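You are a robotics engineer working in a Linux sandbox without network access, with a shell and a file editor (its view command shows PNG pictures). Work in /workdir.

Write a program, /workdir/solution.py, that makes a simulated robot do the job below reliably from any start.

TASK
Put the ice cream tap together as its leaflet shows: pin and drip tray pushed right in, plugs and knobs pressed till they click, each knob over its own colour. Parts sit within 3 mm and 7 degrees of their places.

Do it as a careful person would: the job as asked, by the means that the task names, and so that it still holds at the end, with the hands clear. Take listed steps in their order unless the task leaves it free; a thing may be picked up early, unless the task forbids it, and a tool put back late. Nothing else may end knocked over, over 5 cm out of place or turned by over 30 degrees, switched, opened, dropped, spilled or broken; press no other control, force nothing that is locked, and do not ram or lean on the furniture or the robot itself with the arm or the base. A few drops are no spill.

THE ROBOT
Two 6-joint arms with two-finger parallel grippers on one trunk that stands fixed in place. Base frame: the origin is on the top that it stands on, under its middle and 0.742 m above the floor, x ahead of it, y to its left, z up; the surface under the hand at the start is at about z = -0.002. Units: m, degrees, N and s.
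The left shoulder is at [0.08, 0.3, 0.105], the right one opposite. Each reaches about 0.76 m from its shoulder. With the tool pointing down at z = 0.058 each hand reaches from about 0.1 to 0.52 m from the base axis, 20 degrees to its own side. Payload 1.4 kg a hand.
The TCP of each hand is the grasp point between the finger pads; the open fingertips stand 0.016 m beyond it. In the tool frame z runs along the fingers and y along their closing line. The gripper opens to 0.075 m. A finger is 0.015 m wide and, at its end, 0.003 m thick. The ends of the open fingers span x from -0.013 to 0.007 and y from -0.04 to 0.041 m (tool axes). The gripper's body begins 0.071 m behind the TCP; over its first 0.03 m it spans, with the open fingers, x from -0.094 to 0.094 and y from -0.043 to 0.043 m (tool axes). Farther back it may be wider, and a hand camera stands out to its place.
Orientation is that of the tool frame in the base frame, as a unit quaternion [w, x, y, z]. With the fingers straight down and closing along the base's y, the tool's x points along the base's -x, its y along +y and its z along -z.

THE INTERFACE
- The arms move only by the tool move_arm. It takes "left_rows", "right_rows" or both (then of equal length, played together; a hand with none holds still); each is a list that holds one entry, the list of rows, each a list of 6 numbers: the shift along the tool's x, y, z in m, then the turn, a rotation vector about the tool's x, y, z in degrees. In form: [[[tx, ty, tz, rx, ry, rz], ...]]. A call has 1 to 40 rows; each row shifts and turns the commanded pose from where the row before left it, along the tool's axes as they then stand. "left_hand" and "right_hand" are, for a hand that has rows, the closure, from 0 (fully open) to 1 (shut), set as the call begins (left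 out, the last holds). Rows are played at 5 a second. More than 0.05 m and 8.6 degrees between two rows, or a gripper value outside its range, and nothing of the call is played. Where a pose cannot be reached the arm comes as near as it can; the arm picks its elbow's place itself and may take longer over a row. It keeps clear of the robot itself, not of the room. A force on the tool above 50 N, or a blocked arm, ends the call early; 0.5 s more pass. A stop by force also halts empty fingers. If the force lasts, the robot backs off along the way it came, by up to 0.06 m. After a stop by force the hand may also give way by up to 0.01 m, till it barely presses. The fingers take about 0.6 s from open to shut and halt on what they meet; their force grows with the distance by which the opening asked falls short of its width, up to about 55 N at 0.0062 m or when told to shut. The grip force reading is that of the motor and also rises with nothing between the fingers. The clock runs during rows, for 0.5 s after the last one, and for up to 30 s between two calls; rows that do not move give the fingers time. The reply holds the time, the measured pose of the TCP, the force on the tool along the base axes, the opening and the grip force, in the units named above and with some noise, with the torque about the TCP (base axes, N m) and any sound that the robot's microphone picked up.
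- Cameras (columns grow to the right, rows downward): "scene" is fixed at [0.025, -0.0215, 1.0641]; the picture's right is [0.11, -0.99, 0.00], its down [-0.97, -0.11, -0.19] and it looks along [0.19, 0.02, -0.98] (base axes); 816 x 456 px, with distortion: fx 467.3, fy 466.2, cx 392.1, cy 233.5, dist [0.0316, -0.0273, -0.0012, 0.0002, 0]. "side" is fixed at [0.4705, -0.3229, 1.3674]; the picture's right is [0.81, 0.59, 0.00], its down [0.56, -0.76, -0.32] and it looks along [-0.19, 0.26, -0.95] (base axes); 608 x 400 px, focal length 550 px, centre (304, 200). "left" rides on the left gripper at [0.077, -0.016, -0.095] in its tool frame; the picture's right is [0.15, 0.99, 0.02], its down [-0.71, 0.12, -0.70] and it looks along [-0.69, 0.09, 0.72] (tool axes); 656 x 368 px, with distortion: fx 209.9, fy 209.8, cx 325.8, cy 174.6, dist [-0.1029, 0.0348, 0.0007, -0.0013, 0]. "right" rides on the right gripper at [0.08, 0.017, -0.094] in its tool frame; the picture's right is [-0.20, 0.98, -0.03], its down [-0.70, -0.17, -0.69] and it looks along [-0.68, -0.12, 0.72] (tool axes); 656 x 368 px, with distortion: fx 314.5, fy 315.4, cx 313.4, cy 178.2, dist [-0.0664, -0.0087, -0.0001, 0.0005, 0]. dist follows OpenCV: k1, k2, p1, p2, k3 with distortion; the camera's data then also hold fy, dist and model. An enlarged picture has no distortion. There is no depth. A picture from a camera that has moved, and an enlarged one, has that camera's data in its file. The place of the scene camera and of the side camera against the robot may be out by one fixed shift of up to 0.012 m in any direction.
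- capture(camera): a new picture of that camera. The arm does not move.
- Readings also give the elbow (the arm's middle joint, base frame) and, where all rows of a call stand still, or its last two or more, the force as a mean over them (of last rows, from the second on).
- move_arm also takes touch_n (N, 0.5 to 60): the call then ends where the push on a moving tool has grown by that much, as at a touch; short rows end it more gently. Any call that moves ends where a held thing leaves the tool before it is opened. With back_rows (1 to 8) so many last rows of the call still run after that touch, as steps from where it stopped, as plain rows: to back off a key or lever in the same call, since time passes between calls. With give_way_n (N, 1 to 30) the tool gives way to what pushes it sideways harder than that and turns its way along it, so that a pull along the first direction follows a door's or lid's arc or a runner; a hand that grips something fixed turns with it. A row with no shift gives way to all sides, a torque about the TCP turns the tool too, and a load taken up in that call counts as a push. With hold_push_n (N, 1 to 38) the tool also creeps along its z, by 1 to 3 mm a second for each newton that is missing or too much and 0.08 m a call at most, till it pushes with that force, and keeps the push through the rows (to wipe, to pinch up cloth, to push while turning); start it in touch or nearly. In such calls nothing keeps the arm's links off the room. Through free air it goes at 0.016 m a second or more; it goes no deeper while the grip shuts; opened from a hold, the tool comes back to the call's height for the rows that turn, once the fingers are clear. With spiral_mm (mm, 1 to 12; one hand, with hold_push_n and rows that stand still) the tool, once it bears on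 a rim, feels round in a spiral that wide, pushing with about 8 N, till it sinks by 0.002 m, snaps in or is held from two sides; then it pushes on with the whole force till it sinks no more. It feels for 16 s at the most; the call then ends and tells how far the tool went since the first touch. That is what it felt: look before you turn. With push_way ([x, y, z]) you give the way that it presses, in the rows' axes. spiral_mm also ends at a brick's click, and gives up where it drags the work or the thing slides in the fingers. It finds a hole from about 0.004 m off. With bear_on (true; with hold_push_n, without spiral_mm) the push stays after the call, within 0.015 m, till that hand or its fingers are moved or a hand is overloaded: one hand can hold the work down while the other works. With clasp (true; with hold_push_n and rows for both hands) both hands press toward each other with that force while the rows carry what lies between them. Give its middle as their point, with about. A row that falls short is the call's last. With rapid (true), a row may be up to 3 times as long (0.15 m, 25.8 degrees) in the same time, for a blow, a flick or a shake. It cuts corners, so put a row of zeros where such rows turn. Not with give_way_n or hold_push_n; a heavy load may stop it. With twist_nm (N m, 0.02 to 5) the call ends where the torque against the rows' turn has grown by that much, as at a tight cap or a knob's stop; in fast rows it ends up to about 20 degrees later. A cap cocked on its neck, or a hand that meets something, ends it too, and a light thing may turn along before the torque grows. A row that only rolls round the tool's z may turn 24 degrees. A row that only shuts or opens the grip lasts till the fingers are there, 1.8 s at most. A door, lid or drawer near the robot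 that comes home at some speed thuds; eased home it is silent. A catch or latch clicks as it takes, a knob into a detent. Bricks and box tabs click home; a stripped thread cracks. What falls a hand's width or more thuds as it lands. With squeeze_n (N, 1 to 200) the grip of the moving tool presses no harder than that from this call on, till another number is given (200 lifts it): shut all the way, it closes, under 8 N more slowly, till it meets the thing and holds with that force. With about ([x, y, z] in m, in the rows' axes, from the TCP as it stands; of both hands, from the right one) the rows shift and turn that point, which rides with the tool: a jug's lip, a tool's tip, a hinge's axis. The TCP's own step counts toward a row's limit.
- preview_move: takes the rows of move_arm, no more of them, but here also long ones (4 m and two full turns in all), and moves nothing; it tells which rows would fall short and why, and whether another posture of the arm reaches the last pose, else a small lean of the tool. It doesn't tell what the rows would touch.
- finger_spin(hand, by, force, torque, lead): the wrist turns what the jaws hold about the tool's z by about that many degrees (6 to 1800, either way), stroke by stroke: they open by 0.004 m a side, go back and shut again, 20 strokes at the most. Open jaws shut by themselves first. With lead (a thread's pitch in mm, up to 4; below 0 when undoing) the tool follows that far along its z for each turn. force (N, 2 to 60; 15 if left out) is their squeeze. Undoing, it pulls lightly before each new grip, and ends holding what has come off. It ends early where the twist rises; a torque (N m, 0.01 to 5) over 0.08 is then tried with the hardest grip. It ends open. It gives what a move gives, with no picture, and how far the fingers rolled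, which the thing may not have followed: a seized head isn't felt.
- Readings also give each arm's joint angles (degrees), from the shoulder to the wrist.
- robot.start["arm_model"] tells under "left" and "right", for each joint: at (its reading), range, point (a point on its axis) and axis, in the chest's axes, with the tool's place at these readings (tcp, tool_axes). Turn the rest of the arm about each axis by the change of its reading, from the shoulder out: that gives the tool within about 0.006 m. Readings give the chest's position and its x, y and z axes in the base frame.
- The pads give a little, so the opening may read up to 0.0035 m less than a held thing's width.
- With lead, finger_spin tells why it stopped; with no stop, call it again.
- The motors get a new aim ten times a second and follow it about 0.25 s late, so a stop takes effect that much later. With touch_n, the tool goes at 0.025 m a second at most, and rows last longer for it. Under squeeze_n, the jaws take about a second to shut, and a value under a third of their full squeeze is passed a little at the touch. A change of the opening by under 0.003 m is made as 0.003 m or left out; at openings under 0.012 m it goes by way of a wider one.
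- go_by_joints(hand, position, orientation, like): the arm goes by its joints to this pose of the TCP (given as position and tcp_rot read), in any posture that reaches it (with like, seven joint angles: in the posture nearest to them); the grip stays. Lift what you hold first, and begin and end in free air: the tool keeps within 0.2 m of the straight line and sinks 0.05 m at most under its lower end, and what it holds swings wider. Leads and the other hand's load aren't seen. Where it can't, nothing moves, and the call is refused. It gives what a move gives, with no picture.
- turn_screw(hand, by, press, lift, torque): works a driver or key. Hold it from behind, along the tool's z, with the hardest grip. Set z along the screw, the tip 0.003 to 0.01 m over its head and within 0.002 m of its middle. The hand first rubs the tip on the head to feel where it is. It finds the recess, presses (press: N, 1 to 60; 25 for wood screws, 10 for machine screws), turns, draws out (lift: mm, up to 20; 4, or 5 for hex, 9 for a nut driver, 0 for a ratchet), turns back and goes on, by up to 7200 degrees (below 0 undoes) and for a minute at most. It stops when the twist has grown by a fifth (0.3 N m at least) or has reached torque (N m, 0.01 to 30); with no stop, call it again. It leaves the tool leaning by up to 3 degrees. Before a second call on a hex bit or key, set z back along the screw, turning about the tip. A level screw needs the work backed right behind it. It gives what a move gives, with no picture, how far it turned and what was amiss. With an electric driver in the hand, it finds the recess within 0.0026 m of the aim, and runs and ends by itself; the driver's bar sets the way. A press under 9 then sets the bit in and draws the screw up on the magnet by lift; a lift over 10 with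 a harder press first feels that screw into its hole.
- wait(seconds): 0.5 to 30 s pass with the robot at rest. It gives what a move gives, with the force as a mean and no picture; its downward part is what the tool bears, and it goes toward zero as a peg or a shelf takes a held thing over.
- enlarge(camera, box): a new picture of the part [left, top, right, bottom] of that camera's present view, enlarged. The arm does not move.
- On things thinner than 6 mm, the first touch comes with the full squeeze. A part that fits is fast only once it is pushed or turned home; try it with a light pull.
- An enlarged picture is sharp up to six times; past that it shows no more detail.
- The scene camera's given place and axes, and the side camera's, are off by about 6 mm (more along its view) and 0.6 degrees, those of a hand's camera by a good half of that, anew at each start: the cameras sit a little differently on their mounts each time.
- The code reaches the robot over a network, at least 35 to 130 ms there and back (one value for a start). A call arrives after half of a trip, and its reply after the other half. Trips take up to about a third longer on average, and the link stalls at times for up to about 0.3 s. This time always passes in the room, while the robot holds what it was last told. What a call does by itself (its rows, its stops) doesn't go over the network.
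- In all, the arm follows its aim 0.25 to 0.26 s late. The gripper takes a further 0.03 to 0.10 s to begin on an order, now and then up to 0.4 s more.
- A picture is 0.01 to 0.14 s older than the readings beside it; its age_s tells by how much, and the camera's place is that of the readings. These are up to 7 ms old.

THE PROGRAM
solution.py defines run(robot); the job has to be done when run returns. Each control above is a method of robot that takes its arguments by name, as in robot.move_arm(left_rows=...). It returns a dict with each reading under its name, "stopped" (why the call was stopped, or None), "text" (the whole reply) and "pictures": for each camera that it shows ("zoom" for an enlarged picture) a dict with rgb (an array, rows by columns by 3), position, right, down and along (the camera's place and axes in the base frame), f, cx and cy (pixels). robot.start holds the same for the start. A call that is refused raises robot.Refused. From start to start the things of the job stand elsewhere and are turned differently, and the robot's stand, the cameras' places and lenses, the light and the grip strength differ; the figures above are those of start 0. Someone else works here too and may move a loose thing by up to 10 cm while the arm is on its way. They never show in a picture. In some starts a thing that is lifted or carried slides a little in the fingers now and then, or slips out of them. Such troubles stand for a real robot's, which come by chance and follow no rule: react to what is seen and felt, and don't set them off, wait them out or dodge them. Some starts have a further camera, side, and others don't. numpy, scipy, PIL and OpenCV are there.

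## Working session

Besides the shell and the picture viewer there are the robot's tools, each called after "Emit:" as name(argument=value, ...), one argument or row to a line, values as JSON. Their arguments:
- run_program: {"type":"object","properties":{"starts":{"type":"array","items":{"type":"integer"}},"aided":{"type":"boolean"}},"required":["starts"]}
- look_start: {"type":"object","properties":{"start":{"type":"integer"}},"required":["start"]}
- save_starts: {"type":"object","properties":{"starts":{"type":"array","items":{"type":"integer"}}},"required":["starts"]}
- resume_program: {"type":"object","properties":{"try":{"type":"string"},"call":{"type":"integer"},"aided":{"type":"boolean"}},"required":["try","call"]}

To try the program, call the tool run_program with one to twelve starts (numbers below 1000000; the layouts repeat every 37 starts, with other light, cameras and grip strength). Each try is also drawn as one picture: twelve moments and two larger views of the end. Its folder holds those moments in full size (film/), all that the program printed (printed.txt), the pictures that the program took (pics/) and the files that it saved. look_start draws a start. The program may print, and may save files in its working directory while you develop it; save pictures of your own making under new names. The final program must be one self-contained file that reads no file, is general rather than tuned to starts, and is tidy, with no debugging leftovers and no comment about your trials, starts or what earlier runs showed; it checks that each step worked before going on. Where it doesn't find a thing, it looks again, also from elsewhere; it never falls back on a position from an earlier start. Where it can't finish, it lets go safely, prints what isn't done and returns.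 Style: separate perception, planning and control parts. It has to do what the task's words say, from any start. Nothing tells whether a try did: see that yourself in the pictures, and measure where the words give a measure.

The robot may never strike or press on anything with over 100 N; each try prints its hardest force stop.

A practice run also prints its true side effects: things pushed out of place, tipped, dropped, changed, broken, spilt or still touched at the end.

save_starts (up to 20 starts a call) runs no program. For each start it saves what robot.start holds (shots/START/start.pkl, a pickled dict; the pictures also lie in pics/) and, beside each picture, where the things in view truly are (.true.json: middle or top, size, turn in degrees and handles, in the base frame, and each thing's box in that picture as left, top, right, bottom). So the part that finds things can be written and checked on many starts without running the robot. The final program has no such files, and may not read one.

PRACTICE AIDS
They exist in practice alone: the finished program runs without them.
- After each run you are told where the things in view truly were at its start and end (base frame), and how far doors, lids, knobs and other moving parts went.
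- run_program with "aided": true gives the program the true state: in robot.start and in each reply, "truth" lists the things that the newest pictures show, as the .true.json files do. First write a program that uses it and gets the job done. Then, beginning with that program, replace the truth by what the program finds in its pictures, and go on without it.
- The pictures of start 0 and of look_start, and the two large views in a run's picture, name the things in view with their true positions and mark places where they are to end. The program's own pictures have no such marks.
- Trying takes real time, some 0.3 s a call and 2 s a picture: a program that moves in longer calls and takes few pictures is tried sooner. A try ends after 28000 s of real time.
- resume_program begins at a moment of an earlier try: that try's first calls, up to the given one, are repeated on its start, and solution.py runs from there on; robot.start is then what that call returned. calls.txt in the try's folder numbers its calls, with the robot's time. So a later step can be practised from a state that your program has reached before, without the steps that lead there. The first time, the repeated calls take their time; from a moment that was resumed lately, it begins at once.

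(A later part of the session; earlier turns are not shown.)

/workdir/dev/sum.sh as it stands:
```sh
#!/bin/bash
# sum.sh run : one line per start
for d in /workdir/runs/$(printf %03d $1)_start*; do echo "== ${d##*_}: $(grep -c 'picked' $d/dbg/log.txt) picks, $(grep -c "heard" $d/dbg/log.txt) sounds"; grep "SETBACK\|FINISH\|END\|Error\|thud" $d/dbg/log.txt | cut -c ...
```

Emit:
run_program(
  starts=[0,1,2,4,6,7,8,10,11,12,13,19],
)

```text
start 0: the program ran to its end; ended at 1504 s after 973 calls; force stops 0; side effects: none; picture: runs/021_start0/film.png
truly, at the start (base frame, m): draw valve middle [0.157, 0.192, 0.041], turned -23.0 degrees; draw lever middle [0.191, 0.241, 0.03], turned 77.0 degrees; draw valve middle [0.434, 0.16, 0.041], turned 148.0 degrees; draw lever middle [0.126, -0.024, 0.03], turned -4.0 degrees; draw valve middle [0.331, -0.132, 0.041], turned 38.0 degrees; draw lever middle [0.505, -0.099, 0.03], turned -20.0 degrees; pivot pin middle [0.385, -0.19, 0.005], turned -172.0 degrees; drip tray middle [0.228, 0.001, 0.008], turned -73.0 degrees; lever knob middle [0.44, 0.299, 0.015], turned 136.0 degrees; lever knob middle [0.286, 0.232, 0.011], turned 29.0 degrees; lever knob middle [0.248, 0.164, 0.011], turned 163.0 degrees; bleed plug middle [0.197, -0.158, 0.017], turned 73.0 degrees; bleed plug middle [0.37, 0.171, 0.008], turned -67.0 degrees; spindle nut middle [0.287, 0.335, 0.009], turned 130.0 degrees; sump filter middle [0.356, 0.428, 0.026], turned 149.0 degrees; pump roller middle [0.301, -0.432, 0.055], turned 138.0 degrees
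truly, at the end (base frame, m): draw valve middle [0.386, 0.02, 0.102], turned -142.0 degrees; draw lever middle [0.361, 0.015, 0.142], turned -79.0 degrees; draw valve middle [0.376, 0.073, 0.102], turned -126.0 degrees; draw lever middle [0.351, 0.069, 0.142], turned -78.0 degrees; draw valve middle [0.396, -0.033, 0.102], turned -15.0 degrees; draw lever middle [0.371, -0.038, 0.142], turned -79.0 degrees; pivot pin middle [0.357, -0.001, 0.12], turned -79.0 degrees; drip tray middle [0.345, 0.011, 0.016], turned -79.0 degrees; lever knob middle [0.344, 0.067, 0.182], turned 108.0 degrees; lever knob middle [0.354, 0.014, 0.182], turned 177.0 degrees; lever knob middle [0.364, -0.039, 0.182], turned -170.0 degrees; bleed plug middle [0.435, -0.026, 0.108], turned -18.0 degrees; bleed plug middle [0.414, 0.081, 0.108], turned 101.0 degrees; thumb nut middle [0.242, -0.41, 0.1], turned -42.0 degrees; pump cover middle [0.286, -0.449, 0.074], turned -42.0 degrees; thumb nut middle [0.33, -0.488, 0.1], turned -42.0 degrees
The tap is put together.

start 1: the program ran to its end; ended at 2215 s after 1277 calls; force stops 0; side effects: none; picture: runs/021_start1/film.png
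truly, at the start (base frame, m): draw valve middle [0.181, 0.241, 0.036], turned -163.0 degrees; draw lever middle [0.319, 0.325, 0.025], turned 22.0 degrees; draw valve middle [0.547, 0.313, 0.036], turned -54.0 degrees; draw lever middle [0.401, -0.09, 0.025], turned -33.0 degrees; draw valve middle [0.162, 0.124, 0.036], turned -24.0 degrees; draw lever middle [0.347, -0.235, 0.025], turned -171.0 degrees; pivot pin middle [0.399, -0.146, -0.001], turned -161.0 degrees; drip tray middle [0.216, 0.014, 0.002], turned -81.0 degrees; lever knob middle [0.389, 0.274, 0.005], turned -154.0 degrees; lever knob middle [0.369, 0.21, 0.009], turned 121.0 degrees; lever knob middle [0.45, 0.237, 0.005], turned 28.0 degrees; bleed plug middle [0.24, 0.357, 0.003], turned 159.0 degrees; bleed plug middle [0.24, 0.286, 0.003], turned -87.0 degrees; thumb nut middle [0.336, -0.343, 0.093], turned -107.0 degrees; sump filter middle [0.432, 0.382, 0.021], turned 118.0 degrees; worn roller middle [0.314, -0.377, 0.049], turned 73.0 degrees
truly, at the end (base frame, m): draw valve middle [0.397, 0.101, 0.098], turned -177.0 degrees; draw lever middle [0.371, 0.101, 0.139], turned -87.0 degrees; draw valve middle [0.402, -0.009, 0.098], turned 3.0 degrees; draw lever middle [0.374, 0.046, 0.139], turned -87.0 degrees; draw valve middle [0.4, 0.047, 0.098], turned 10.0 degrees; draw lever middle [0.377, -0.01, 0.139], turned -87.0 degrees; pivot pin middle [0.368, 0.03, 0.116], turned -87.0 degrees; drip tray middle [0.358, 0.043, 0.01], turned -87.0 degrees; lever knob middle [0.364, 0.101, 0.18], turned -162.0 degrees; lever knob middle [0.367, 0.045, 0.18], turned 177.0 degrees; lever knob middle [0.369, -0.01, 0.18], turned 157.0 degrees; bleed plug middle [0.437, 0.104, 0.104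], turned 109.0 degrees; bleed plug middle [0.443, -0.007, 0.104], turned -95.0 degrees; thumb nut middle [0.302, -0.455, 0.093], turned -107.0 degrees; thumb nut middle [0.336, -0.343, 0.093], turned -107.0 degrees; pump cover middle [0.319, -0.399, 0.067], turned -107.0 degrees
Setback: a part is not in sight
Setback: a part is not in sight
Setback: the plug does not go in
The tap is put together.

start 2: the program ran to its end; ended at 353 s after 197 calls; force stops 0; side effects: the hand isn't clear of ice valve1; picture: runs/021_start2/film.png
truly, at the start (base frame, m): draw valve middle [0.161, 0.088, 0.033], turned 163.0 degrees; draw lever middle [0.366, -0.194, 0.023], turned -79.0 degrees; draw valve middle [0.425, -0.192, 0.033], turned 36.0 degrees; draw lever middle [0.13, -0.167, 0.023], turned 35.0 degrees; draw valve middle [0.399, 0.167, 0.033], turned 121.0 degrees; draw lever middle [0.471, 0.059, 0.023], turned -56.0 degrees; pivot pin middle [0.365, -0.243, -0.003], turned -179.0 degrees; drip tray middle [0.146, -0.024, 0.001], turned 177.0 degrees; lever knob middle [0.195, 0.165, 0.003], turned -149.0 degrees; lever knob middle [0.369, 0.206, 0.003], turned -123.0 degrees; lever knob middle [0.342, 0.148, 0.003], turned 159.0 degrees; bleed plug middle [0.155, 0.244, 0.001], turned 155.0 degrees; bleed plug middle [0.237, 0.256, 0.001], turned 37.0 degrees; sump filter middle [0.399, 0.311, 0.021], turned 89.0 degrees; spindle nut middle [0.332, 0.284, 0.0], turned 62.0 degrees; rinse jet middle [0.415, 0.411, 0.0], turned 146.0 degrees
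truly, at the end (base frame, m): draw valve middle [0.372, -0.093, 0.095], turned 90.0 degrees; draw lever middle [0.366, -0.194, 0.023], turned -79.0 degrees; draw valve middle [0.371, -0.038, 0.095], turned 15.0 degrees; draw lever middle [0.13, -0.167, 0.023], turned 35.0 degrees; draw valve middle [0.396, 0.168, 0.033], turned 121.0 degrees; draw lever middle [0.471, 0.059, 0.023], turned -56.0 degrees; pivot pin middle [0.365, -0.243, -0.003], turned -179.0 degrees; drip tray middle [0.146, -0.024, 0.001], turned 177.0 degrees; lever knob middle [0.195, 0.165, 0.003], turned -149.0 degrees; lever knob middle [0.369, 0.206, 0.003], turned -123.0 degrees; lever knob middle [0.342, 0.148, 0.003], turned 159.0 degrees; bleed plug middle [0.155, 0.244, 0.001], turned 155.0 degrees; bleed plug middle [0.237, 0.256, 0.001], turned 37.0 degrees; ice cream tap middle [0.356, -0.038, 0.058], turned -89.0 degrees; leaflet middle [0.612, -0.034, 0.123], turned -89.0 degrees; spacer sleeve middle [0.216, 0.374, 0.003], turned 73.0 degrees
Setback: the valve cannot be put down as it is held
Setback: the valve cannot be put down as it is held
Setback: the valve cannot be put down as it is held
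Setback: the valve cannot be put down as it is held
Setback: the valve cannot be put down as it is held
Setback: the valve cannot be put down as it is held
Setback: the valve cannot be put down as it is held
Setback: the valve cannot be put down as it is held
Not done: valve, plug, plug, lever, lever, lever, pin, vanilla knob, berry knob, cocoa knob, drip tray

start 4: the program ran to its end; ended at 389 s after 211 calls; force stops 0; side effects: the hand isn't clear of ice valve2; picture: runs/021_start4/film.png
truly, at the start (base frame, m): draw valve middle [0.508, -0.162, 0.034], turned -20.0 degrees; draw lever middle [0.252, -0.02, 0.023], turned -81.0 degrees; draw valve middle [0.226, 0.054, 0.034], turned 125.0 degrees; draw lever middle [0.495, -0.123, 0.023], turned 124.0 degrees; draw valve middle [0.379, 0.162, 0.034], turned 127.0 degrees; draw lever middle [0.496, 0.343, 0.023], turned 179.0 degrees; pivot pin middle [0.394, -0.166, -0.001], turned -175.0 degrees; drip tray middle [0.15, 0.034, 0.002], turned 103.0 degrees; lever knob middle [0.442, 0.266, 0.009], turned 108.0 degrees; lever knob middle [0.476, 0.151, 0.004], turned 75.0 degrees; lever knob middle [0.247, 0.144, 0.004], turned 22.0 degrees; bleed plug middle [0.201, 0.215, 0.002], turned 97.0 degrees; bleed plug middle [0.296, 0.294, 0.002], turned 48.0 degrees; sump filter middle [0.371, 0.336, 0.02], turned 86.0 degrees; thumb nut middle [0.293, -0.359, 0.098], turned -74.0 degrees; pump roller middle [0.333, -0.411, 0.052], turned 106.0 degrees
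truly, at the end (base frame, m): draw valve middle [0.385, 0.029, 0.094], turned 77.0 degrees; draw lever middle [0.252, -0.02, 0.023], turned -81.0 degrees; draw valve middle [0.378, 0.081, 0.094], turned -135.0 degrees; draw lever middle [0.495, -0.123, 0.023], turned 124.0 degrees; draw valve middle [-0.021, 0.137, 0.005], turned 1.0 degrees; draw lever middle [0.496, 0.343, 0.023], turned 179.0 degrees; pivot pin middle [0.394, -0.166, -0.001], turned -175.0 degrees; drip tray middle [0.15, 0.034, 0.002], turned 103.0 degrees; lever knob middle [0.442, 0.266, 0.009], turned 108.0 degrees; lever knob middle [0.476, 0.151, 0.004], turned 75.0 degrees; lever knob middle [0.247, 0.144, 0.004], turned 22.0 degrees; bleed plug middle [0.201, 0.215, 0.002], turned 97.0 degrees; bleed plug middle [0.296, 0.294, 0.002], turned 48.0 degrees; thumb nut middle [0.328, -0.476, 0.098], turned -74.0 degrees; thumb nut middle [0.293, -0.359, 0.098], turned -74.0 degrees; pump cover middle [0.311, -0.418, 0.071], turned -74.0 degrees
Setback: the left hand meets something
Setback: no free way for the left arm
Setback: no free way for the left arm
Setback: the left arm cannot reach there
Setback: the valve cannot be put down as it is held
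Setback: the valve cannot be put down as it is held
Setback: the valve cannot be put down as it is held
Setback: the valve cannot be put down as it is held
Not done: valve, plug, plug, lever, lever, lever, pin, vanilla knob, berry knob, cocoa knob, drip tray

start 6: the program ran to its end; ended at 1778 s after 1099 calls; force stops 0; side effects: none; picture: runs/021_start6/film.png
truly, at the start (base frame, m): draw valve middle [0.315, 0.082, 0.036], turned -175.0 degrees; draw lever middle [0.547, -0.13, 0.025], turned -30.0 degrees; draw valve middle [0.213, 0.034, 0.036], turned 171.0 degrees; draw lever middle [0.295, 0.147, 0.025], turned -133.0 degrees; draw valve middle [0.31, -0.205, 0.036], turned 178.0 degrees; draw lever middle [0.394, -0.208, 0.025], turned -174.0 degrees; pivot pin middle [0.421, -0.278, 0.0], turned -163.0 degrees; drip tray middle [0.207, -0.159, 0.003], turned -90.0 degrees; lever knob middle [0.254, 0.088, 0.006], turned -118.0 degrees; lever knob middle [0.433, 0.145, 0.006], turned 118.0 degrees; lever knob middle [0.45, 0.254, 0.006], turned 49.0 degrees; bleed plug middle [0.338, 0.193, 0.004], turned -105.0 degrees; bleed plug middle [0.383, 0.22, 0.004], turned -68.0 degrees; sump filter middle [0.433, 0.359, 0.021], turned 116.0 degrees; spindle nut middle [0.317, 0.315, 0.004], turned 109.0 degrees; rinse jet middle [0.367, 0.379, 0.002], turned 95.0 degrees
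truly, at the end (base frame, m): draw valve middle [0.41, 0.003, 0.096], turned -141.0 degrees; draw lever middle [0.395, -0.055, 0.136], turned -79.0 degrees; draw valve middle [0.42, -0.05, 0.096], turned 126.0 degrees; draw lever middle [0.385, -0.002, 0.136], turned -79.0 degrees; draw valve middle [0.43, -0.103, 0.096], turned 148.0 degrees; draw lever middle [0.404, -0.108, 0.136], turned -79.0 degrees; pivot pin middle [0.39, -0.07, 0.114], turned -79.0 degrees; drip tray middle [0.379, -0.057, 0.011], turned -80.0 degrees; lever knob middle [0.378, -0.004, 0.176], turned 161.0 degrees; lever knob middle [0.388, -0.056, 0.176], turned 160.0 degrees; lever knob middle [0.398, -0.109, 0.176], turned -23.0 degrees; bleed plug middle [0.468, -0.096, 0.103], turned 70.0 degrees; bleed plug middle [0.448, 0.01, 0.103], turned 77.0 degrees; thumb nut middle [0.346, -0.437, 0.1], turned -74.0 degrees; pump cover middle [0.363, -0.497, 0.073], turned -74.0 degrees; roller retainer middle [0.369, -0.495, 0.074], turned -74.0 degrees
Setback: the valve cannot be seated as it is held
Setback: the cocoa knob cannot be seated as it is held
The tap is put together.

start 7: the program ran to its end; ended at 365 s after 210 calls; force stops 0; side effects: none; picture: runs/021_start7/film.png
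truly, at the start (base frame, m): draw valve middle [0.129, -0.004, 0.043], turned -144.0 degrees; draw lever middle [0.2, 0.015, 0.031], turned 111.0 degrees; draw valve middle [0.15, -0.068, 0.043], turned -97.0 degrees; draw lever middle [0.381, -0.384, 0.031], turned -70.0 degrees; draw valve middle [0.131, -0.148, 0.043], turned -176.0 degrees; draw lever middle [0.324, 0.089, 0.031], turned -40.0 degrees; pivot pin middle [0.439, -0.314, 0.004], turned -174.0 degrees; drip tray middle [0.253, -0.128, 0.008], turned -80.0 degrees; lever knob middle [0.453, 0.119, 0.01], turned -30.0 degrees; lever knob middle [0.431, 0.072, 0.01], turned -103.0 degrees; lever knob middle [0.355, 0.026, 0.01], turned -89.0 degrees; bleed plug middle [0.27, 0.103, 0.008], turned 82.0 degrees; bleed plug middle [0.403, 0.197, 0.008], turned -25.0 degrees; sump filter middle [0.438, 0.25, 0.025], turned 61.0 degrees; rinse jet middle [0.359, 0.333, 0.006], turned 102.0 degrees; rinse jet middle [0.316, 0.293, 0.006], turned 62.0 degrees
truly, at the end (base frame, m): draw valve middle [0.423, -0.114, 0.11], turned 172.0 degrees; draw lever middle [0.2, 0.015, 0.031], turned 111.0 degrees; draw valve middle [0.434, -0.172, 0.11], turned 175.0 degrees; draw lever middle [0.381, -0.384, 0.031], turned -70.0 degrees; draw valve middle [0.13, -0.151, 0.043], turned -176.0 degrees; draw lever middle [0.324, 0.089, 0.031], turned -40.0 degrees; pivot pin middle [0.439, -0.314, 0.004], turned -174.0 degrees; drip tray middle [0.253, -0.128, 0.008], turned -80.0 degrees; lever knob middle [0.453, 0.119, 0.01], turned -30.0 degrees; lever knob middle [0.431, 0.072, 0.01], turned -103.0 degrees; lever knob middle [0.355, 0.026, 0.01], turned -89.0 degrees; bleed plug middle [0.27, 0.103, 0.008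], turned 82.0 degrees; bleed plug middle [0.403, 0.197, 0.008], turned -25.0 degrees; thumb nut middle [0.332, -0.498, 0.098], turned -46.0 degrees; ice cream tap middle [0.406, -0.117, 0.07], turned -79.0 degrees; pump cover middle [0.373, -0.541, 0.072], turned -46.0 degrees
Setback: the valve cannot be put down as it is held
Setback: the valve cannot be put down as it is held
Setback: the valve cannot be put down as it is held
Setback: the valve cannot be put down as it is held
Setback: the valve cannot be put down as it is held
Setback: the valve cannot be put down as it is held
Setback: the valve cannot be put down as it is held
Setback: the valve cannot be put down as it is held
Not done: valve, plug, plug, lever, lever, lever, pin, vanilla knob, berry knob, cocoa knob, drip tray

start 8: the program ran to its end; ended at 745 s after 342 calls; force stops 0; side effects: none; picture: runs/021_start8/film.png
truly, at the start (base frame, m): draw valve middle [0.234, 0.172, 0.036], turned -51.0 degrees; draw lever middle [0.386, -0.11, 0.025], turned -153.0 degrees; draw valve middle [0.165, -0.172, 0.036], turned -37.0 degrees; draw lever middle [0.39, 0.19, 0.025], turned -123.0 degrees; draw valve middle [0.156, 0.209, 0.036], turned 0.0 degrees; draw lever middle [0.328, -0.262, 0.025], turned 149.0 degrees; pivot pin middle [0.353, -0.157, 0.0], turned 176.0 degrees; drip tray middle [0.165, 0.03, 0.003], turned -73.0 degrees; lever knob middle [0.263, 0.216, 0.006], turned 84.0 degrees; lever knob middle [0.33, 0.246, 0.006], turned -118.0 degrees; lever knob middle [0.178, 0.256, 0.006], turned 1.0 degrees; bleed plug middle [0.294, 0.316, 0.004], turned 20.0 degrees; bleed plug middle [0.498, 0.351, 0.004], turned 0.0 degrees; thumb nut middle [0.224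, -0.373, 0.098], turned -75.0 degrees; sump filter middle [0.382, 0.393, 0.022], turned 86.0 degrees; pump roller middle [0.213, -0.315, 0.005], turned 62.0 degrees
truly, at the end (base frame, m): draw valve middle [0.235, 0.175, 0.036], turned -50.0 degrees; draw lever middle [0.386, -0.11, 0.025], turned -153.0 degrees; draw valve middle [0.362, -0.022, 0.097], turned -34.0 degrees; draw lever middle [0.39, 0.19, 0.025], turned -123.0 degrees; draw valve middle [0.347, 0.084, 0.097], turned -5.0 degrees; draw lever middle [0.328, -0.262, 0.025], turned 149.0 degrees; pivot pin middle [0.353, -0.157, 0.0], turned 176.0 degrees; drip tray middle [0.165, 0.03, 0.003], turned -73.0 degrees; lever knob middle [0.263, 0.216, 0.006], turned 84.0 degrees; lever knob middle [0.33, 0.246, 0.006], turned -118.0 degrees; lever knob middle [0.178, 0.256, 0.006], turned 1.0 degrees; bleed plug middle [0.294, 0.316, 0.004], turned 20.0 degrees; bleed plug middle [0.498, 0.351, 0.004], turned 0.0 degrees; ice cream tap middle [0.339, 0.028, 0.06], turned -82.0 degrees; spindle nut middle [0.256, 0.374, 0.004], turned 64.0 degrees; rinse jet middle [0.301, 0.423, 0.003], turned 63.0 degrees
Setback: no free way for the right arm
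Setback: no free way for the right arm
Setback: the valve cannot be put down as it is held
Setback: the valve cannot be put down as it is held
Setback: the valve cannot be put down as it is held
Setback: the valve cannot be put down as it is held
Setback: the valve cannot be put down as it is held
Setback: the valve cannot be put down as it is held
Setback: the valve cannot be put down as it is held
Setback: the valve cannot be put down as it is held
Not done: valve, plug, plug, lever, lever, lever, pin, vanilla knob, berry knob, cocoa knob, drip tray

start 10: the program ran to its end; ended at 1447 s after 969 calls; force stops 0; side effects: none; picture: runs/021_start10/film.png
truly, at the start (base frame, m): draw valve middle [0.351, 0.116, 0.035], turned -70.0 degrees; draw lever middle [0.479, 0.104, 0.024], turned -74.0 degrees; draw valve middle [0.151, -0.128, 0.035], turned 50.0 degrees; draw lever middle [0.485, -0.118, 0.024], turned 79.0 degrees; draw valve middle [0.619, 0.206, 0.035], turned 1.0 degrees; draw lever middle [0.196, -0.183, 0.024], turned 85.0 degrees; pivot pin middle [0.326, -0.288, -0.003], turned -169.0 degrees; drip tray middle [0.233, -0.064, 0.001], turned -93.0 degrees; lever knob middle [0.162, 0.005, 0.003], turned -166.0 degrees; lever knob middle [0.481, 0.031, 0.003], turned -50.0 degrees; lever knob middle [0.482, 0.172, 0.003], turned 86.0 degrees; bleed plug middle [0.27, 0.115, 0.001], turned 172.0 degrees; bleed plug middle [0.392, 0.175, 0.001], turned 153.0 degrees; sump filter middle [0.441, 0.26, 0.017], turned 121.0 degrees; rinse jet middle [0.413, 0.33, 0.0], turned 51.0 degrees; spindle nut middle [0.349, 0.307, 0.0], turned 101.0 degrees
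truly, at the end (base frame, m): draw valve middle [0.378, -0.143, 0.1], turned -126.0 degrees; draw lever middle [0.362, -0.027, 0.143], turned -94.0 degrees; draw valve middle [0.383, -0.087, 0.1], turned 13.0 degrees; draw lever middle [0.357, -0.083, 0.143], turned -95.0 degrees; draw valve middle [0.389, -0.029, 0.1], turned -3.0 degrees; draw lever middle [0.351, -0.141, 0.143], turned -95.0 degrees; pivot pin middle [0.348, -0.098, 0.119], turned -95.0 degrees; drip tray middle [0.34, -0.082, 0.009], turned -95.0 degrees; lever knob middle [0.354, -0.026, 0.186], turned 130.0 degrees; lever knob middle [0.349, -0.083, 0.186], turned 68.0 degrees; lever knob middle [0.344, -0.141, 0.186], turned 142.0 degrees; bleed plug middle [0.42, -0.147, 0.107], turned 174.0 degrees; bleed plug middle [0.43, -0.033, 0.107], turned 75.0 degrees; thumb nut middle [0.123, -0.44, 0.095], turned -50.0 degrees; thumb nut middle [0.202, -0.533, 0.095], turned -50.0 degrees; pump cover middle [0.162, -0.486, 0.068], turned -50.0 degrees
The tap is put together.

start 11: the program ran to its end; ended at 369 s after 212 calls; force stops 1, the hardest at 68 N; side effects: none; picture: runs/021_start11/film.png
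truly, at the start (base frame, m): draw valve middle [0.446, 0.146, 0.035], turned -4.0 degrees; draw lever middle [0.471, -0.184, 0.025], turned 84.0 degrees; draw valve middle [0.308, 0.084, 0.035], turned -51.0 degrees; draw lever middle [0.382, 0.203, 0.025], turned 104.0 degrees; draw valve middle [0.405, -0.187, 0.035], turned -138.0 degrees; draw lever middle [0.266, -0.264, 0.025], turned 132.0 degrees; pivot pin middle [0.418, -0.242, 0.001], turned -170.0 degrees; drip tray middle [0.175, -0.005, 0.004], turned -49.0 degrees; lever knob middle [0.342, 0.15, 0.006], turned -64.0 degrees; lever knob middle [0.401, 0.13, 0.006], turned -93.0 degrees; lever knob middle [0.288, 0.155, 0.006], turned 125.0 degrees; bleed plug middle [0.21, 0.255, 0.004], turned 159.0 degrees; bleed plug middle [0.426, 0.268, 0.004], turned -36.0 degrees; spindle nut middle [0.334, 0.319, 0.004], turned 145.0 degrees; sump filter middle [0.411, 0.384, 0.024], turned 133.0 degrees; pump roller middle [0.292, -0.305, 0.005], turned 51.0 degrees
truly, at the end (base frame, m): draw valve middle [0.387, 0.027, 0.095], turned 50.0 degrees; draw lever middle [0.471, -0.184, 0.025], turned 84.0 degrees; draw valve middle [0.41, -0.077, 0.095], turned -144.0 degrees; draw lever middle [0.382, 0.203, 0.025], turned 104.0 degrees; draw valve middle [0.208, 0.085, 0.007], turned -32.0 degrees; draw lever middle [0.266, -0.264, 0.025], turned 132.0 degrees; pivot pin middle [0.418, -0.242, 0.001], turned -170.0 degrees; drip tray middle [0.175, -0.005, 0.004], turned -49.0 degrees; lever knob middle [0.342, 0.15, 0.006], turned -64.0 degrees; lever knob middle [0.401, 0.13, 0.006], turned -93.0 degrees; lever knob middle [0.288, 0.155, 0.006], turned 125.0 degrees; bleed plug middle [0.21, 0.255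, 0.004], turned 159.0 degrees; bleed plug middle [0.426, 0.268, 0.004], turned -36.0 degrees; thumb nut middle [0.279, -0.446, 0.094], turned -17.0 degrees; pump cover middle [0.334, -0.464, 0.068], turned -17.0 degrees; roller retainer middle [0.336, -0.458, 0.069], turned -18.0 degrees
Setback: the right hand meets something
Setback: the right arm was stopped: stopped in row 3 (right hand): the force on the tool passed its limit at 68 N (the readings are from after the stop); the commanded pose is now the measured one
Setback: the valve cannot be put down as it is held
Setback: the valve cannot be put down as it is held
Setback: the valve cannot be put down as it is held
Setback: the valve cannot be put down as it is held
Setback: the valve cannot be put down as it is held
Setback: the valve cannot be put down as it is held
Not done: valve, plug, plug, lever, lever, lever, pin, vanilla knob, berry knob, cocoa knob, drip tray

start 12: the program ran to its end; ended at 371 s after 217 calls; force stops 0; side effects: none; picture: runs/021_start12/film.png
truly, at the start (base frame, m): draw valve middle [0.307, 0.234, 0.038], turned -111.0 degrees; draw lever middle [0.366, -0.393, 0.027], turned -48.0 degrees; draw valve middle [0.501, -0.194, 0.038], turned 45.0 degrees; draw lever middle [0.319, 0.09, 0.027], turned 28.0 degrees; draw valve middle [0.514, -0.1, 0.038], turned 21.0 degrees; draw lever middle [0.438, -0.209, 0.027], turned 118.0 degrees; pivot pin middle [0.422, -0.276, 0.001], turned -171.0 degrees; drip tray middle [0.194, -0.043, 0.004], turned 87.0 degrees; lever knob middle [0.426, 0.089, 0.007], turned 159.0 degrees; lever knob middle [0.196, 0.105, 0.007], turned 48.0 degrees; lever knob middle [0.38, 0.172, 0.007], turned -112.0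 degrees; bleed plug middle [0.289, 0.177, 0.004], turned 49.0 degrees; bleed plug middle [0.48, 0.248, 0.004], turned 175.0 degrees; sump filter middle [0.405, 0.292, 0.024], turned 141.0 degrees; rinse jet middle [0.426, 0.369, 0.002], turned 132.0 degrees; rinse jet middle [0.342, 0.358, 0.002], turned 62.0 degrees
truly, at the end (base frame, m): draw valve middle [0.407, -0.062, 0.101], turned -179.0 degrees; draw lever middle [0.366, -0.393, 0.027], turned -48.0 degrees; draw valve middle [0.411, -0.118, 0.101], turned 15.0 degrees; draw lever middle [0.319, 0.09, 0.027], turned 28.0 degrees; draw valve middle [0.513, -0.102, 0.038], turned 21.0 degrees; draw lever middle [0.438, -0.209, 0.027], turned 118.0 degrees; pivot pin middle [0.422, -0.276, 0.001], turned -171.0 degrees; drip tray middle [0.194, -0.043, 0.004], turned 87.0 degrees; lever knob middle [0.426, 0.089, 0.007], turned 159.0 degrees; lever knob middle [0.196, 0.105, 0.007], turned 48.0 degrees; lever knob middle [0.38, 0.172, 0.007], turned -112.0 degrees; bleed plug middle [0.29, 0.176, 0.004], turned -8.0 degrees; bleed plug middle [0.48, 0.248, 0.004], turned 175.0 degrees; thumb nut middle [0.349, -0.472, 0.094], turned -87.0 degrees; ice cream tap middle [0.391, -0.063, 0.063], turned -86.0 degrees; pump cover middle [0.352, -0.53, 0.068], turned -87.0 degrees
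Setback: the valve cannot be put down as it is held
Setback: the valve cannot be put down as it is held
Setback: the valve cannot be put down as it is held
Setback: the valve cannot be put down as it is held
Setback: the valve cannot be put down as it is held
Setback: the valve cannot be put down as it is held
Setback: the valve cannot be put down as it is held
Setback: the valve cannot be put down as it is held
Not done: valve, plug, plug, lever, lever, lever, pin, vanilla knob, berry knob, cocoa knob, drip tray

start 13: the program ran to its end; ended at 2759 s after 1532 calls; force stops 0; side effects: none; picture: runs/021_start13/film.png
truly, at the start (base frame, m): draw valve middle [0.113, -0.023, 0.037], turned 126.0 degrees; draw lever middle [0.101, -0.15, 0.026], turned 137.0 degrees; draw valve middle [0.17, 0.061, 0.037], turned -103.0 degrees; draw lever middle [0.465, 0.069, 0.026], turned 65.0 degrees; draw valve middle [0.231, -0.219, 0.037], turned -70.0 degrees; draw lever middle [0.539, 0.118, 0.026], turned 36.0 degrees; pivot pin middle [0.313, -0.302, 0.001], turned 173.0 degrees; drip tray middle [0.224, -0.061, 0.004], turned -96.0 degrees; lever knob middle [0.483, 0.108, 0.007], turned 178.0 degrees; lever knob middle [0.251, 0.116, 0.007], turned 121.0 degrees; lever knob middle [0.371, 0.107, 0.007], turned 90.0 degrees; bleed plug middle [0.292, 0.195, 0.005], turned -89.0 degrees; bleed plug middle [0.37, 0.21, 0.005], turned -136.0 degrees; spindle nut middle [0.356, 0.3, 0.005], turned 92.0 degrees; rinse jet middle [0.398, 0.335, 0.004], turned 103.0 degrees; rinse jet middle [0.444, 0.276, 0.004], turned 126.0 degrees
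truly, at the end (base frame, m): draw valve middle [0.365, -0.152, 0.098], turned -21.0 degrees; draw lever middle [0.355, -0.041, 0.138], turned -97.0 degrees; draw valve middle [0.379, -0.045, 0.098], turned -177.0 degrees; draw lever middle [0.34, -0.149, 0.138], turned -97.0 degrees; draw valve middle [0.372, -0.098, 0.098], turned -64.0 degrees; draw lever middle [0.332, -0.094, 0.138], turned 83.0 degrees; pivot pin middle [0.338, -0.109, 0.116], turned -98.0 degrees; drip tray middle [0.331, -0.093, 0.012], turned -97.0 degrees; lever knob middle [0.347, -0.04, 0.179], turned 74.0 degrees; lever knob middle [0.339, -0.095, 0.179], turned -124.0 degrees; lever knob middle [0.333, -0.148, 0.179], turned 140.0 degrees; bleed plug middle [0.404, -0.157, 0.104], turned -134.0 degrees; bleed plug middle [0.418, -0.05, 0.104], turned 85.0 degrees; thumb nut middle [0.217, -0.44, 0.096], turned -122.0 degrees; pump cover middle [0.186, -0.49, 0.07], turned -122.0 degrees; roller retainer middle [0.191, -0.493, 0.071], turned -122.0 degrees
Setback: the left arm was stopped: stopped in row 4 (left hand): the held thing left the tool; the commanded pose is now the measured one
Setback: the plug is not seen in the fingers
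Setback: the plug cannot be seated as it is held
Setback: no free way for the left arm
Setback: the berry knob cannot be seated as it is held
Setback: the left hand meets something
Setback: the left arm did not get where it was sent
Setback: the left hand meets something
Setback: the right arm was stopped: stopped in row 4 (right hand): the held thing left the tool; the commanded pose is now the measured one
The tap is put together.

start 19: the program ran to its end; ended at 1883 s after 1225 calls; force stops 0; side effects: none; picture: runs/021_start19/film.png
truly, at the start (base frame, m): draw valve middle [0.52, -0.233, 0.044], turned -145.0 degrees; draw lever middle [0.248, -0.477, 0.032], turned 83.0 degrees; draw valve middle [0.351, -0.216, 0.044], turned 110.0 degrees; draw lever middle [0.382, -0.179, 0.032], turned 50.0 degrees; draw valve middle [0.41, -0.486, 0.044], turned 77.0 degrees; draw lever middle [0.527, -0.491, 0.032], turned 56.0 degrees; pivot pin middle [0.472, -0.547, 0.006], turned -174.0 degrees; drip tray middle [0.275, -0.338, 0.01], turned -86.0 degrees; lever knob middle [0.397, -0.104, 0.012], turned 12.0 degrees; lever knob middle [0.24, -0.141, 0.012], turned -71.0 degrees; lever knob middle [0.478, -0.156, 0.012], turned -131.0 degrees; bleed plug middle [0.293, -0.096, 0.01], turned -15.0 degrees; bleed plug middle [0.49, -0.106, 0.01], turned 150.0 degrees; glasswasher sump middle [0.318, 0.334, 0.072], turned -91.0 degrees; ice cream tap middle [0.426, -0.346, 0.069], turned -80.0 degrees; leaflet middle [0.567, 0.354, 0.132], turned -82.0 degrees
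truly, at the end (base frame, m): draw valve middle [0.432, -0.287, 0.107], turned -133.0 degrees; draw lever middle [0.415, -0.347, 0.149], turned -80.0 degrees; draw valve middle [0.45, -0.398, 0.107], turned 156.0 degrees; draw lever middle [0.425, -0.402, 0.149], turned -80.0 degrees; draw valve middle [0.441, -0.343, 0.107], turned 48.0 degrees; draw lever middle [0.406, -0.291, 0.149], turned -81.0 degrees; pivot pin middle [0.411, -0.363, 0.126], turned -81.0 degrees; drip tray middle [0.399, -0.352, 0.018], turned -80.0 degrees; lever knob middle [0.399, -0.293, 0.191], turned 160.0 degrees; lever knob middle [0.408, -0.348, 0.191], turned -170.0 degrees; lever knob middle [0.417, -0.403, 0.191], turned -125.0 degrees; bleed plug middle [0.491, -0.392, 0.114], turned -174.0 degrees; bleed plug middle [0.472, -0.281, 0.114], turned 119.0 degrees; ice cream tap middle [0.426, -0.346, 0.069], turned -80.0 degrees; glasswasher sump middle [0.318, 0.334, 0.072], turned -91.0 degrees; leaflet middle [0.567, 0.354, 0.132], turned -82.0 degrees
Setback: the fingers meet something over the plug
Setback: the cocoa knob is not where it was
Setback: the right hand meets something
The tap is put together.
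```

```bash
cd /workdir && wc -l src/*.py && dev/sum.sh 21 2>&1 | cut -c1-220 | head -100
```

```text
   213 src/a_geometry.py
   178 src/b_shapes.py
   129 src/c_models.py
   299 src/d_fit.py
   239 src/e_calibration.py
   264 src/f_table.py
   323 src/g_world.py
   423 src/h_planning.py
   171 src/i_control.py
   523 src/j_job.py
  2762 total
== start0: 14 picks, 5 sounds
[973 1504s] FINISH []
[973 1504s] END real 1906 cpu 171 pics 215
== start1: 14 picks, 5 sounds
[195 381s] SETBACK a part is not in sight
[284 603s] SETBACK a part is not in sight
[530 1056s] SETBACK the plug does not go in
[1277 2215s] FINISH []
[1277 2215s] END real 2698 cpu 454 pics 331
== start10: 15 picks, 5 sounds
[969 1447s] FINISH []
[969 1447s] END real 1855 cpu 179 pics 207
== start11: 3 picks, 0 sounds
[181 326s] SETBACK the right hand meets something
[190 340s] SETBACK the right arm was stopped: stopped in row 3 (right hand): the force on the tool passed its limit at 68 N (the readings are from after the stop); the co
[192 342s] SETBACK the valve cannot be put down as it is held
[194 344s] SETBACK the valve cannot be put down as it is held
[196 346s] SETBACK the valve cannot be put down as it is held
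[198 348s] SETBACK the valve cannot be put down as it is held
[200 350s] SETBACK the valve cannot be put down as it is held
[202 353s] SETBACK the valve cannot be put down as it is held
[212 369s] FINISH ['valve', 'plug', 'plug', 'lever', 'lever', 'lever', 'pin', 'vanilla knob', 'berry knob', 'cocoa knob', 'drip tray']
[212 369s] END real 602 cpu 71 pics 52
== start12: 3 picks, 0 sounds
[183 329s] SETBACK the valve cannot be put down as it is held
[185 332s] SETBACK the valve cannot be put down as it is held
[187 334s] SETBACK the valve cannot be put down as it is held
[189 336s] SETBACK the valve cannot be put down as it is held
[191 339s] SETBACK the valve cannot be put down as it is held
[193 341s] SETBACK the valve cannot be put down as it is held
[195 343s] SETBACK the valve cannot be put down as it is held
[197 345s] SETBACK the valve cannot be put down as it is held
[217 370s] FINISH ['valve', 'plug', 'plug', 'lever', 'lever', 'lever', 'pin', 'vanilla knob', 'berry knob', 'cocoa knob', 'drip tray']
[217 370s] END real 597 cpu 75 pics 50
== start13: 20 picks, 5 sounds
[174 337s] SETBACK the left arm was stopped: stopped in row 4 (left hand): the held thing left the tool; the commanded pose is now the measured one
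[307 612s] SETBACK the plug is not seen in the fingers
[393 796s] SETBACK the plug cannot be seated as it is held
[687 1300s] SETBACK no free way for the left arm
[1078 1940s] SETBACK the berry knob cannot be seated as it is held
[1086 1957s] SETBACK the left hand meets something
[1110 1997s] SETBACK the left arm did not get where it was sent
[1235 2217s] SETBACK the left hand meets something
[1376 2467s] SETBACK the right arm was stopped: stopped in row 4 (right hand): the held thing left the tool; the commanded pose is now the measured one
[1532 2759s] FINISH []
[1532 2759s] END real 2883 cpu 448 pics 379
== start19: 17 picks, 5 sounds
[294 480s] SETBACK the fingers meet something over the plug
[806 1238s] SETBACK the cocoa knob is not where it was
[1166 1749s] SETBACK the right hand meets something
[1225 1883s] FINISH []
[1225 1883s] END real 2158 cpu 230 pics 278
== start2: 3 picks, 0 sounds
[172 322s] SETBACK the valve cannot be put down as it is held
[173 324s] SETBACK the valve cannot be put down as it is held
[174 325s] SETBACK the valve cannot be put down as it is held
[175 326s] SETBACK the valve cannot be put down as it is held
[176 327s] SETBACK the valve cannot be put down as it is held
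[177 329s] SETBACK the valve cannot be put down as it is held
[178 330s] SETBACK the valve cannot be put down as it is held
[179 331s] SETBACK the valve cannot be put down as it is held
[197 353s] FINISH ['valve', 'plug', 'plug', 'lever', 'lever', 'lever', 'pin', 'vanilla knob', 'berry knob', 'cocoa knob', 'drip tray']
[197 353s] END real 582 cpu 78 pics 50
== start4: 3 picks, 0 sounds
[188 348s] SETBACK the left hand meets something
[190 352s] SETBACK no free way for the left arm
[193 359s] SETBACK no free way for the left arm
[199 374s] SETBACK the left arm cannot reach there
[200 375s] SETBACK the valve cannot be put down as it is held
[201 376s] SETBACK the valve cannot be put down as it is held
[202 378s] SETBACK the valve cannot be put down as it is held
[203 379s] SETBACK the valve cannot be put down as it is held
[211 389s] FINISH ['valve', 'plug', 'plug', 'lever', 'lever', 'lever', 'pin', 'vanilla knob', 'berry knob', 'cocoa knob', 'drip tray']
[211 389s] END real 600 cpu 67 pics 52
== start6: 16 picks, 5 sounds
[176 324s] SETBACK the valve cannot be seated as it is held
[759 1233s] SETBACK the cocoa knob cannot be seated as it is held
[1099 1778s] FINISH []
[1099 1778s] END real 2125 cpu 273 pics 259
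== start7: 3 picks, 0 sounds
[177 326s] SETBACK the valve cannot be put down as it is held
[179 329s] SETBACK the valve cannot be put down as it is held
[181 331s] SETBACK the valve cannot be put down as it is held
[183 333s] SETBACK the valve cannot be put down as it is held
[185 335s] SETBACK the valve cannot be put down as it is held
[187 338s] SETBACK the valve cannot be put down as it is held
[189 340s] SETBACK the valve cannot be put down as it is held
[191 342s] SETBACK the valve cannot be put down as it is held
[210 365s] FINISH ['valve', 'plug', 'plug', 'lever', 'lever', 'lever', 'pin', 'vanilla knob', 'berry knob', 'cocoa knob', 'drip tray']
[210 365s] END real 573 cpu 76 pics 48
== start8: 3 picks, 0 sounds
[116 260s] SETBACK no free way for the right arm
[179 439s] SETBACK no free way for the right arm
[316 713s] SETBACK the valve cannot be put down as it is held
[317 715s] SETBACK the valve cannot be put down as it is held
[318 716s] SETBACK the valve cannot be put down as it is held
[319 717s] SETBACK the valve cannot be put down as it is held
[320 718s] SETBACK the valve cannot be put down as it is held
[321 719s] SETBACK the valve cannot be put down as it is held
[322 720s] SETBACK the valve cannot be put down as it is held
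```

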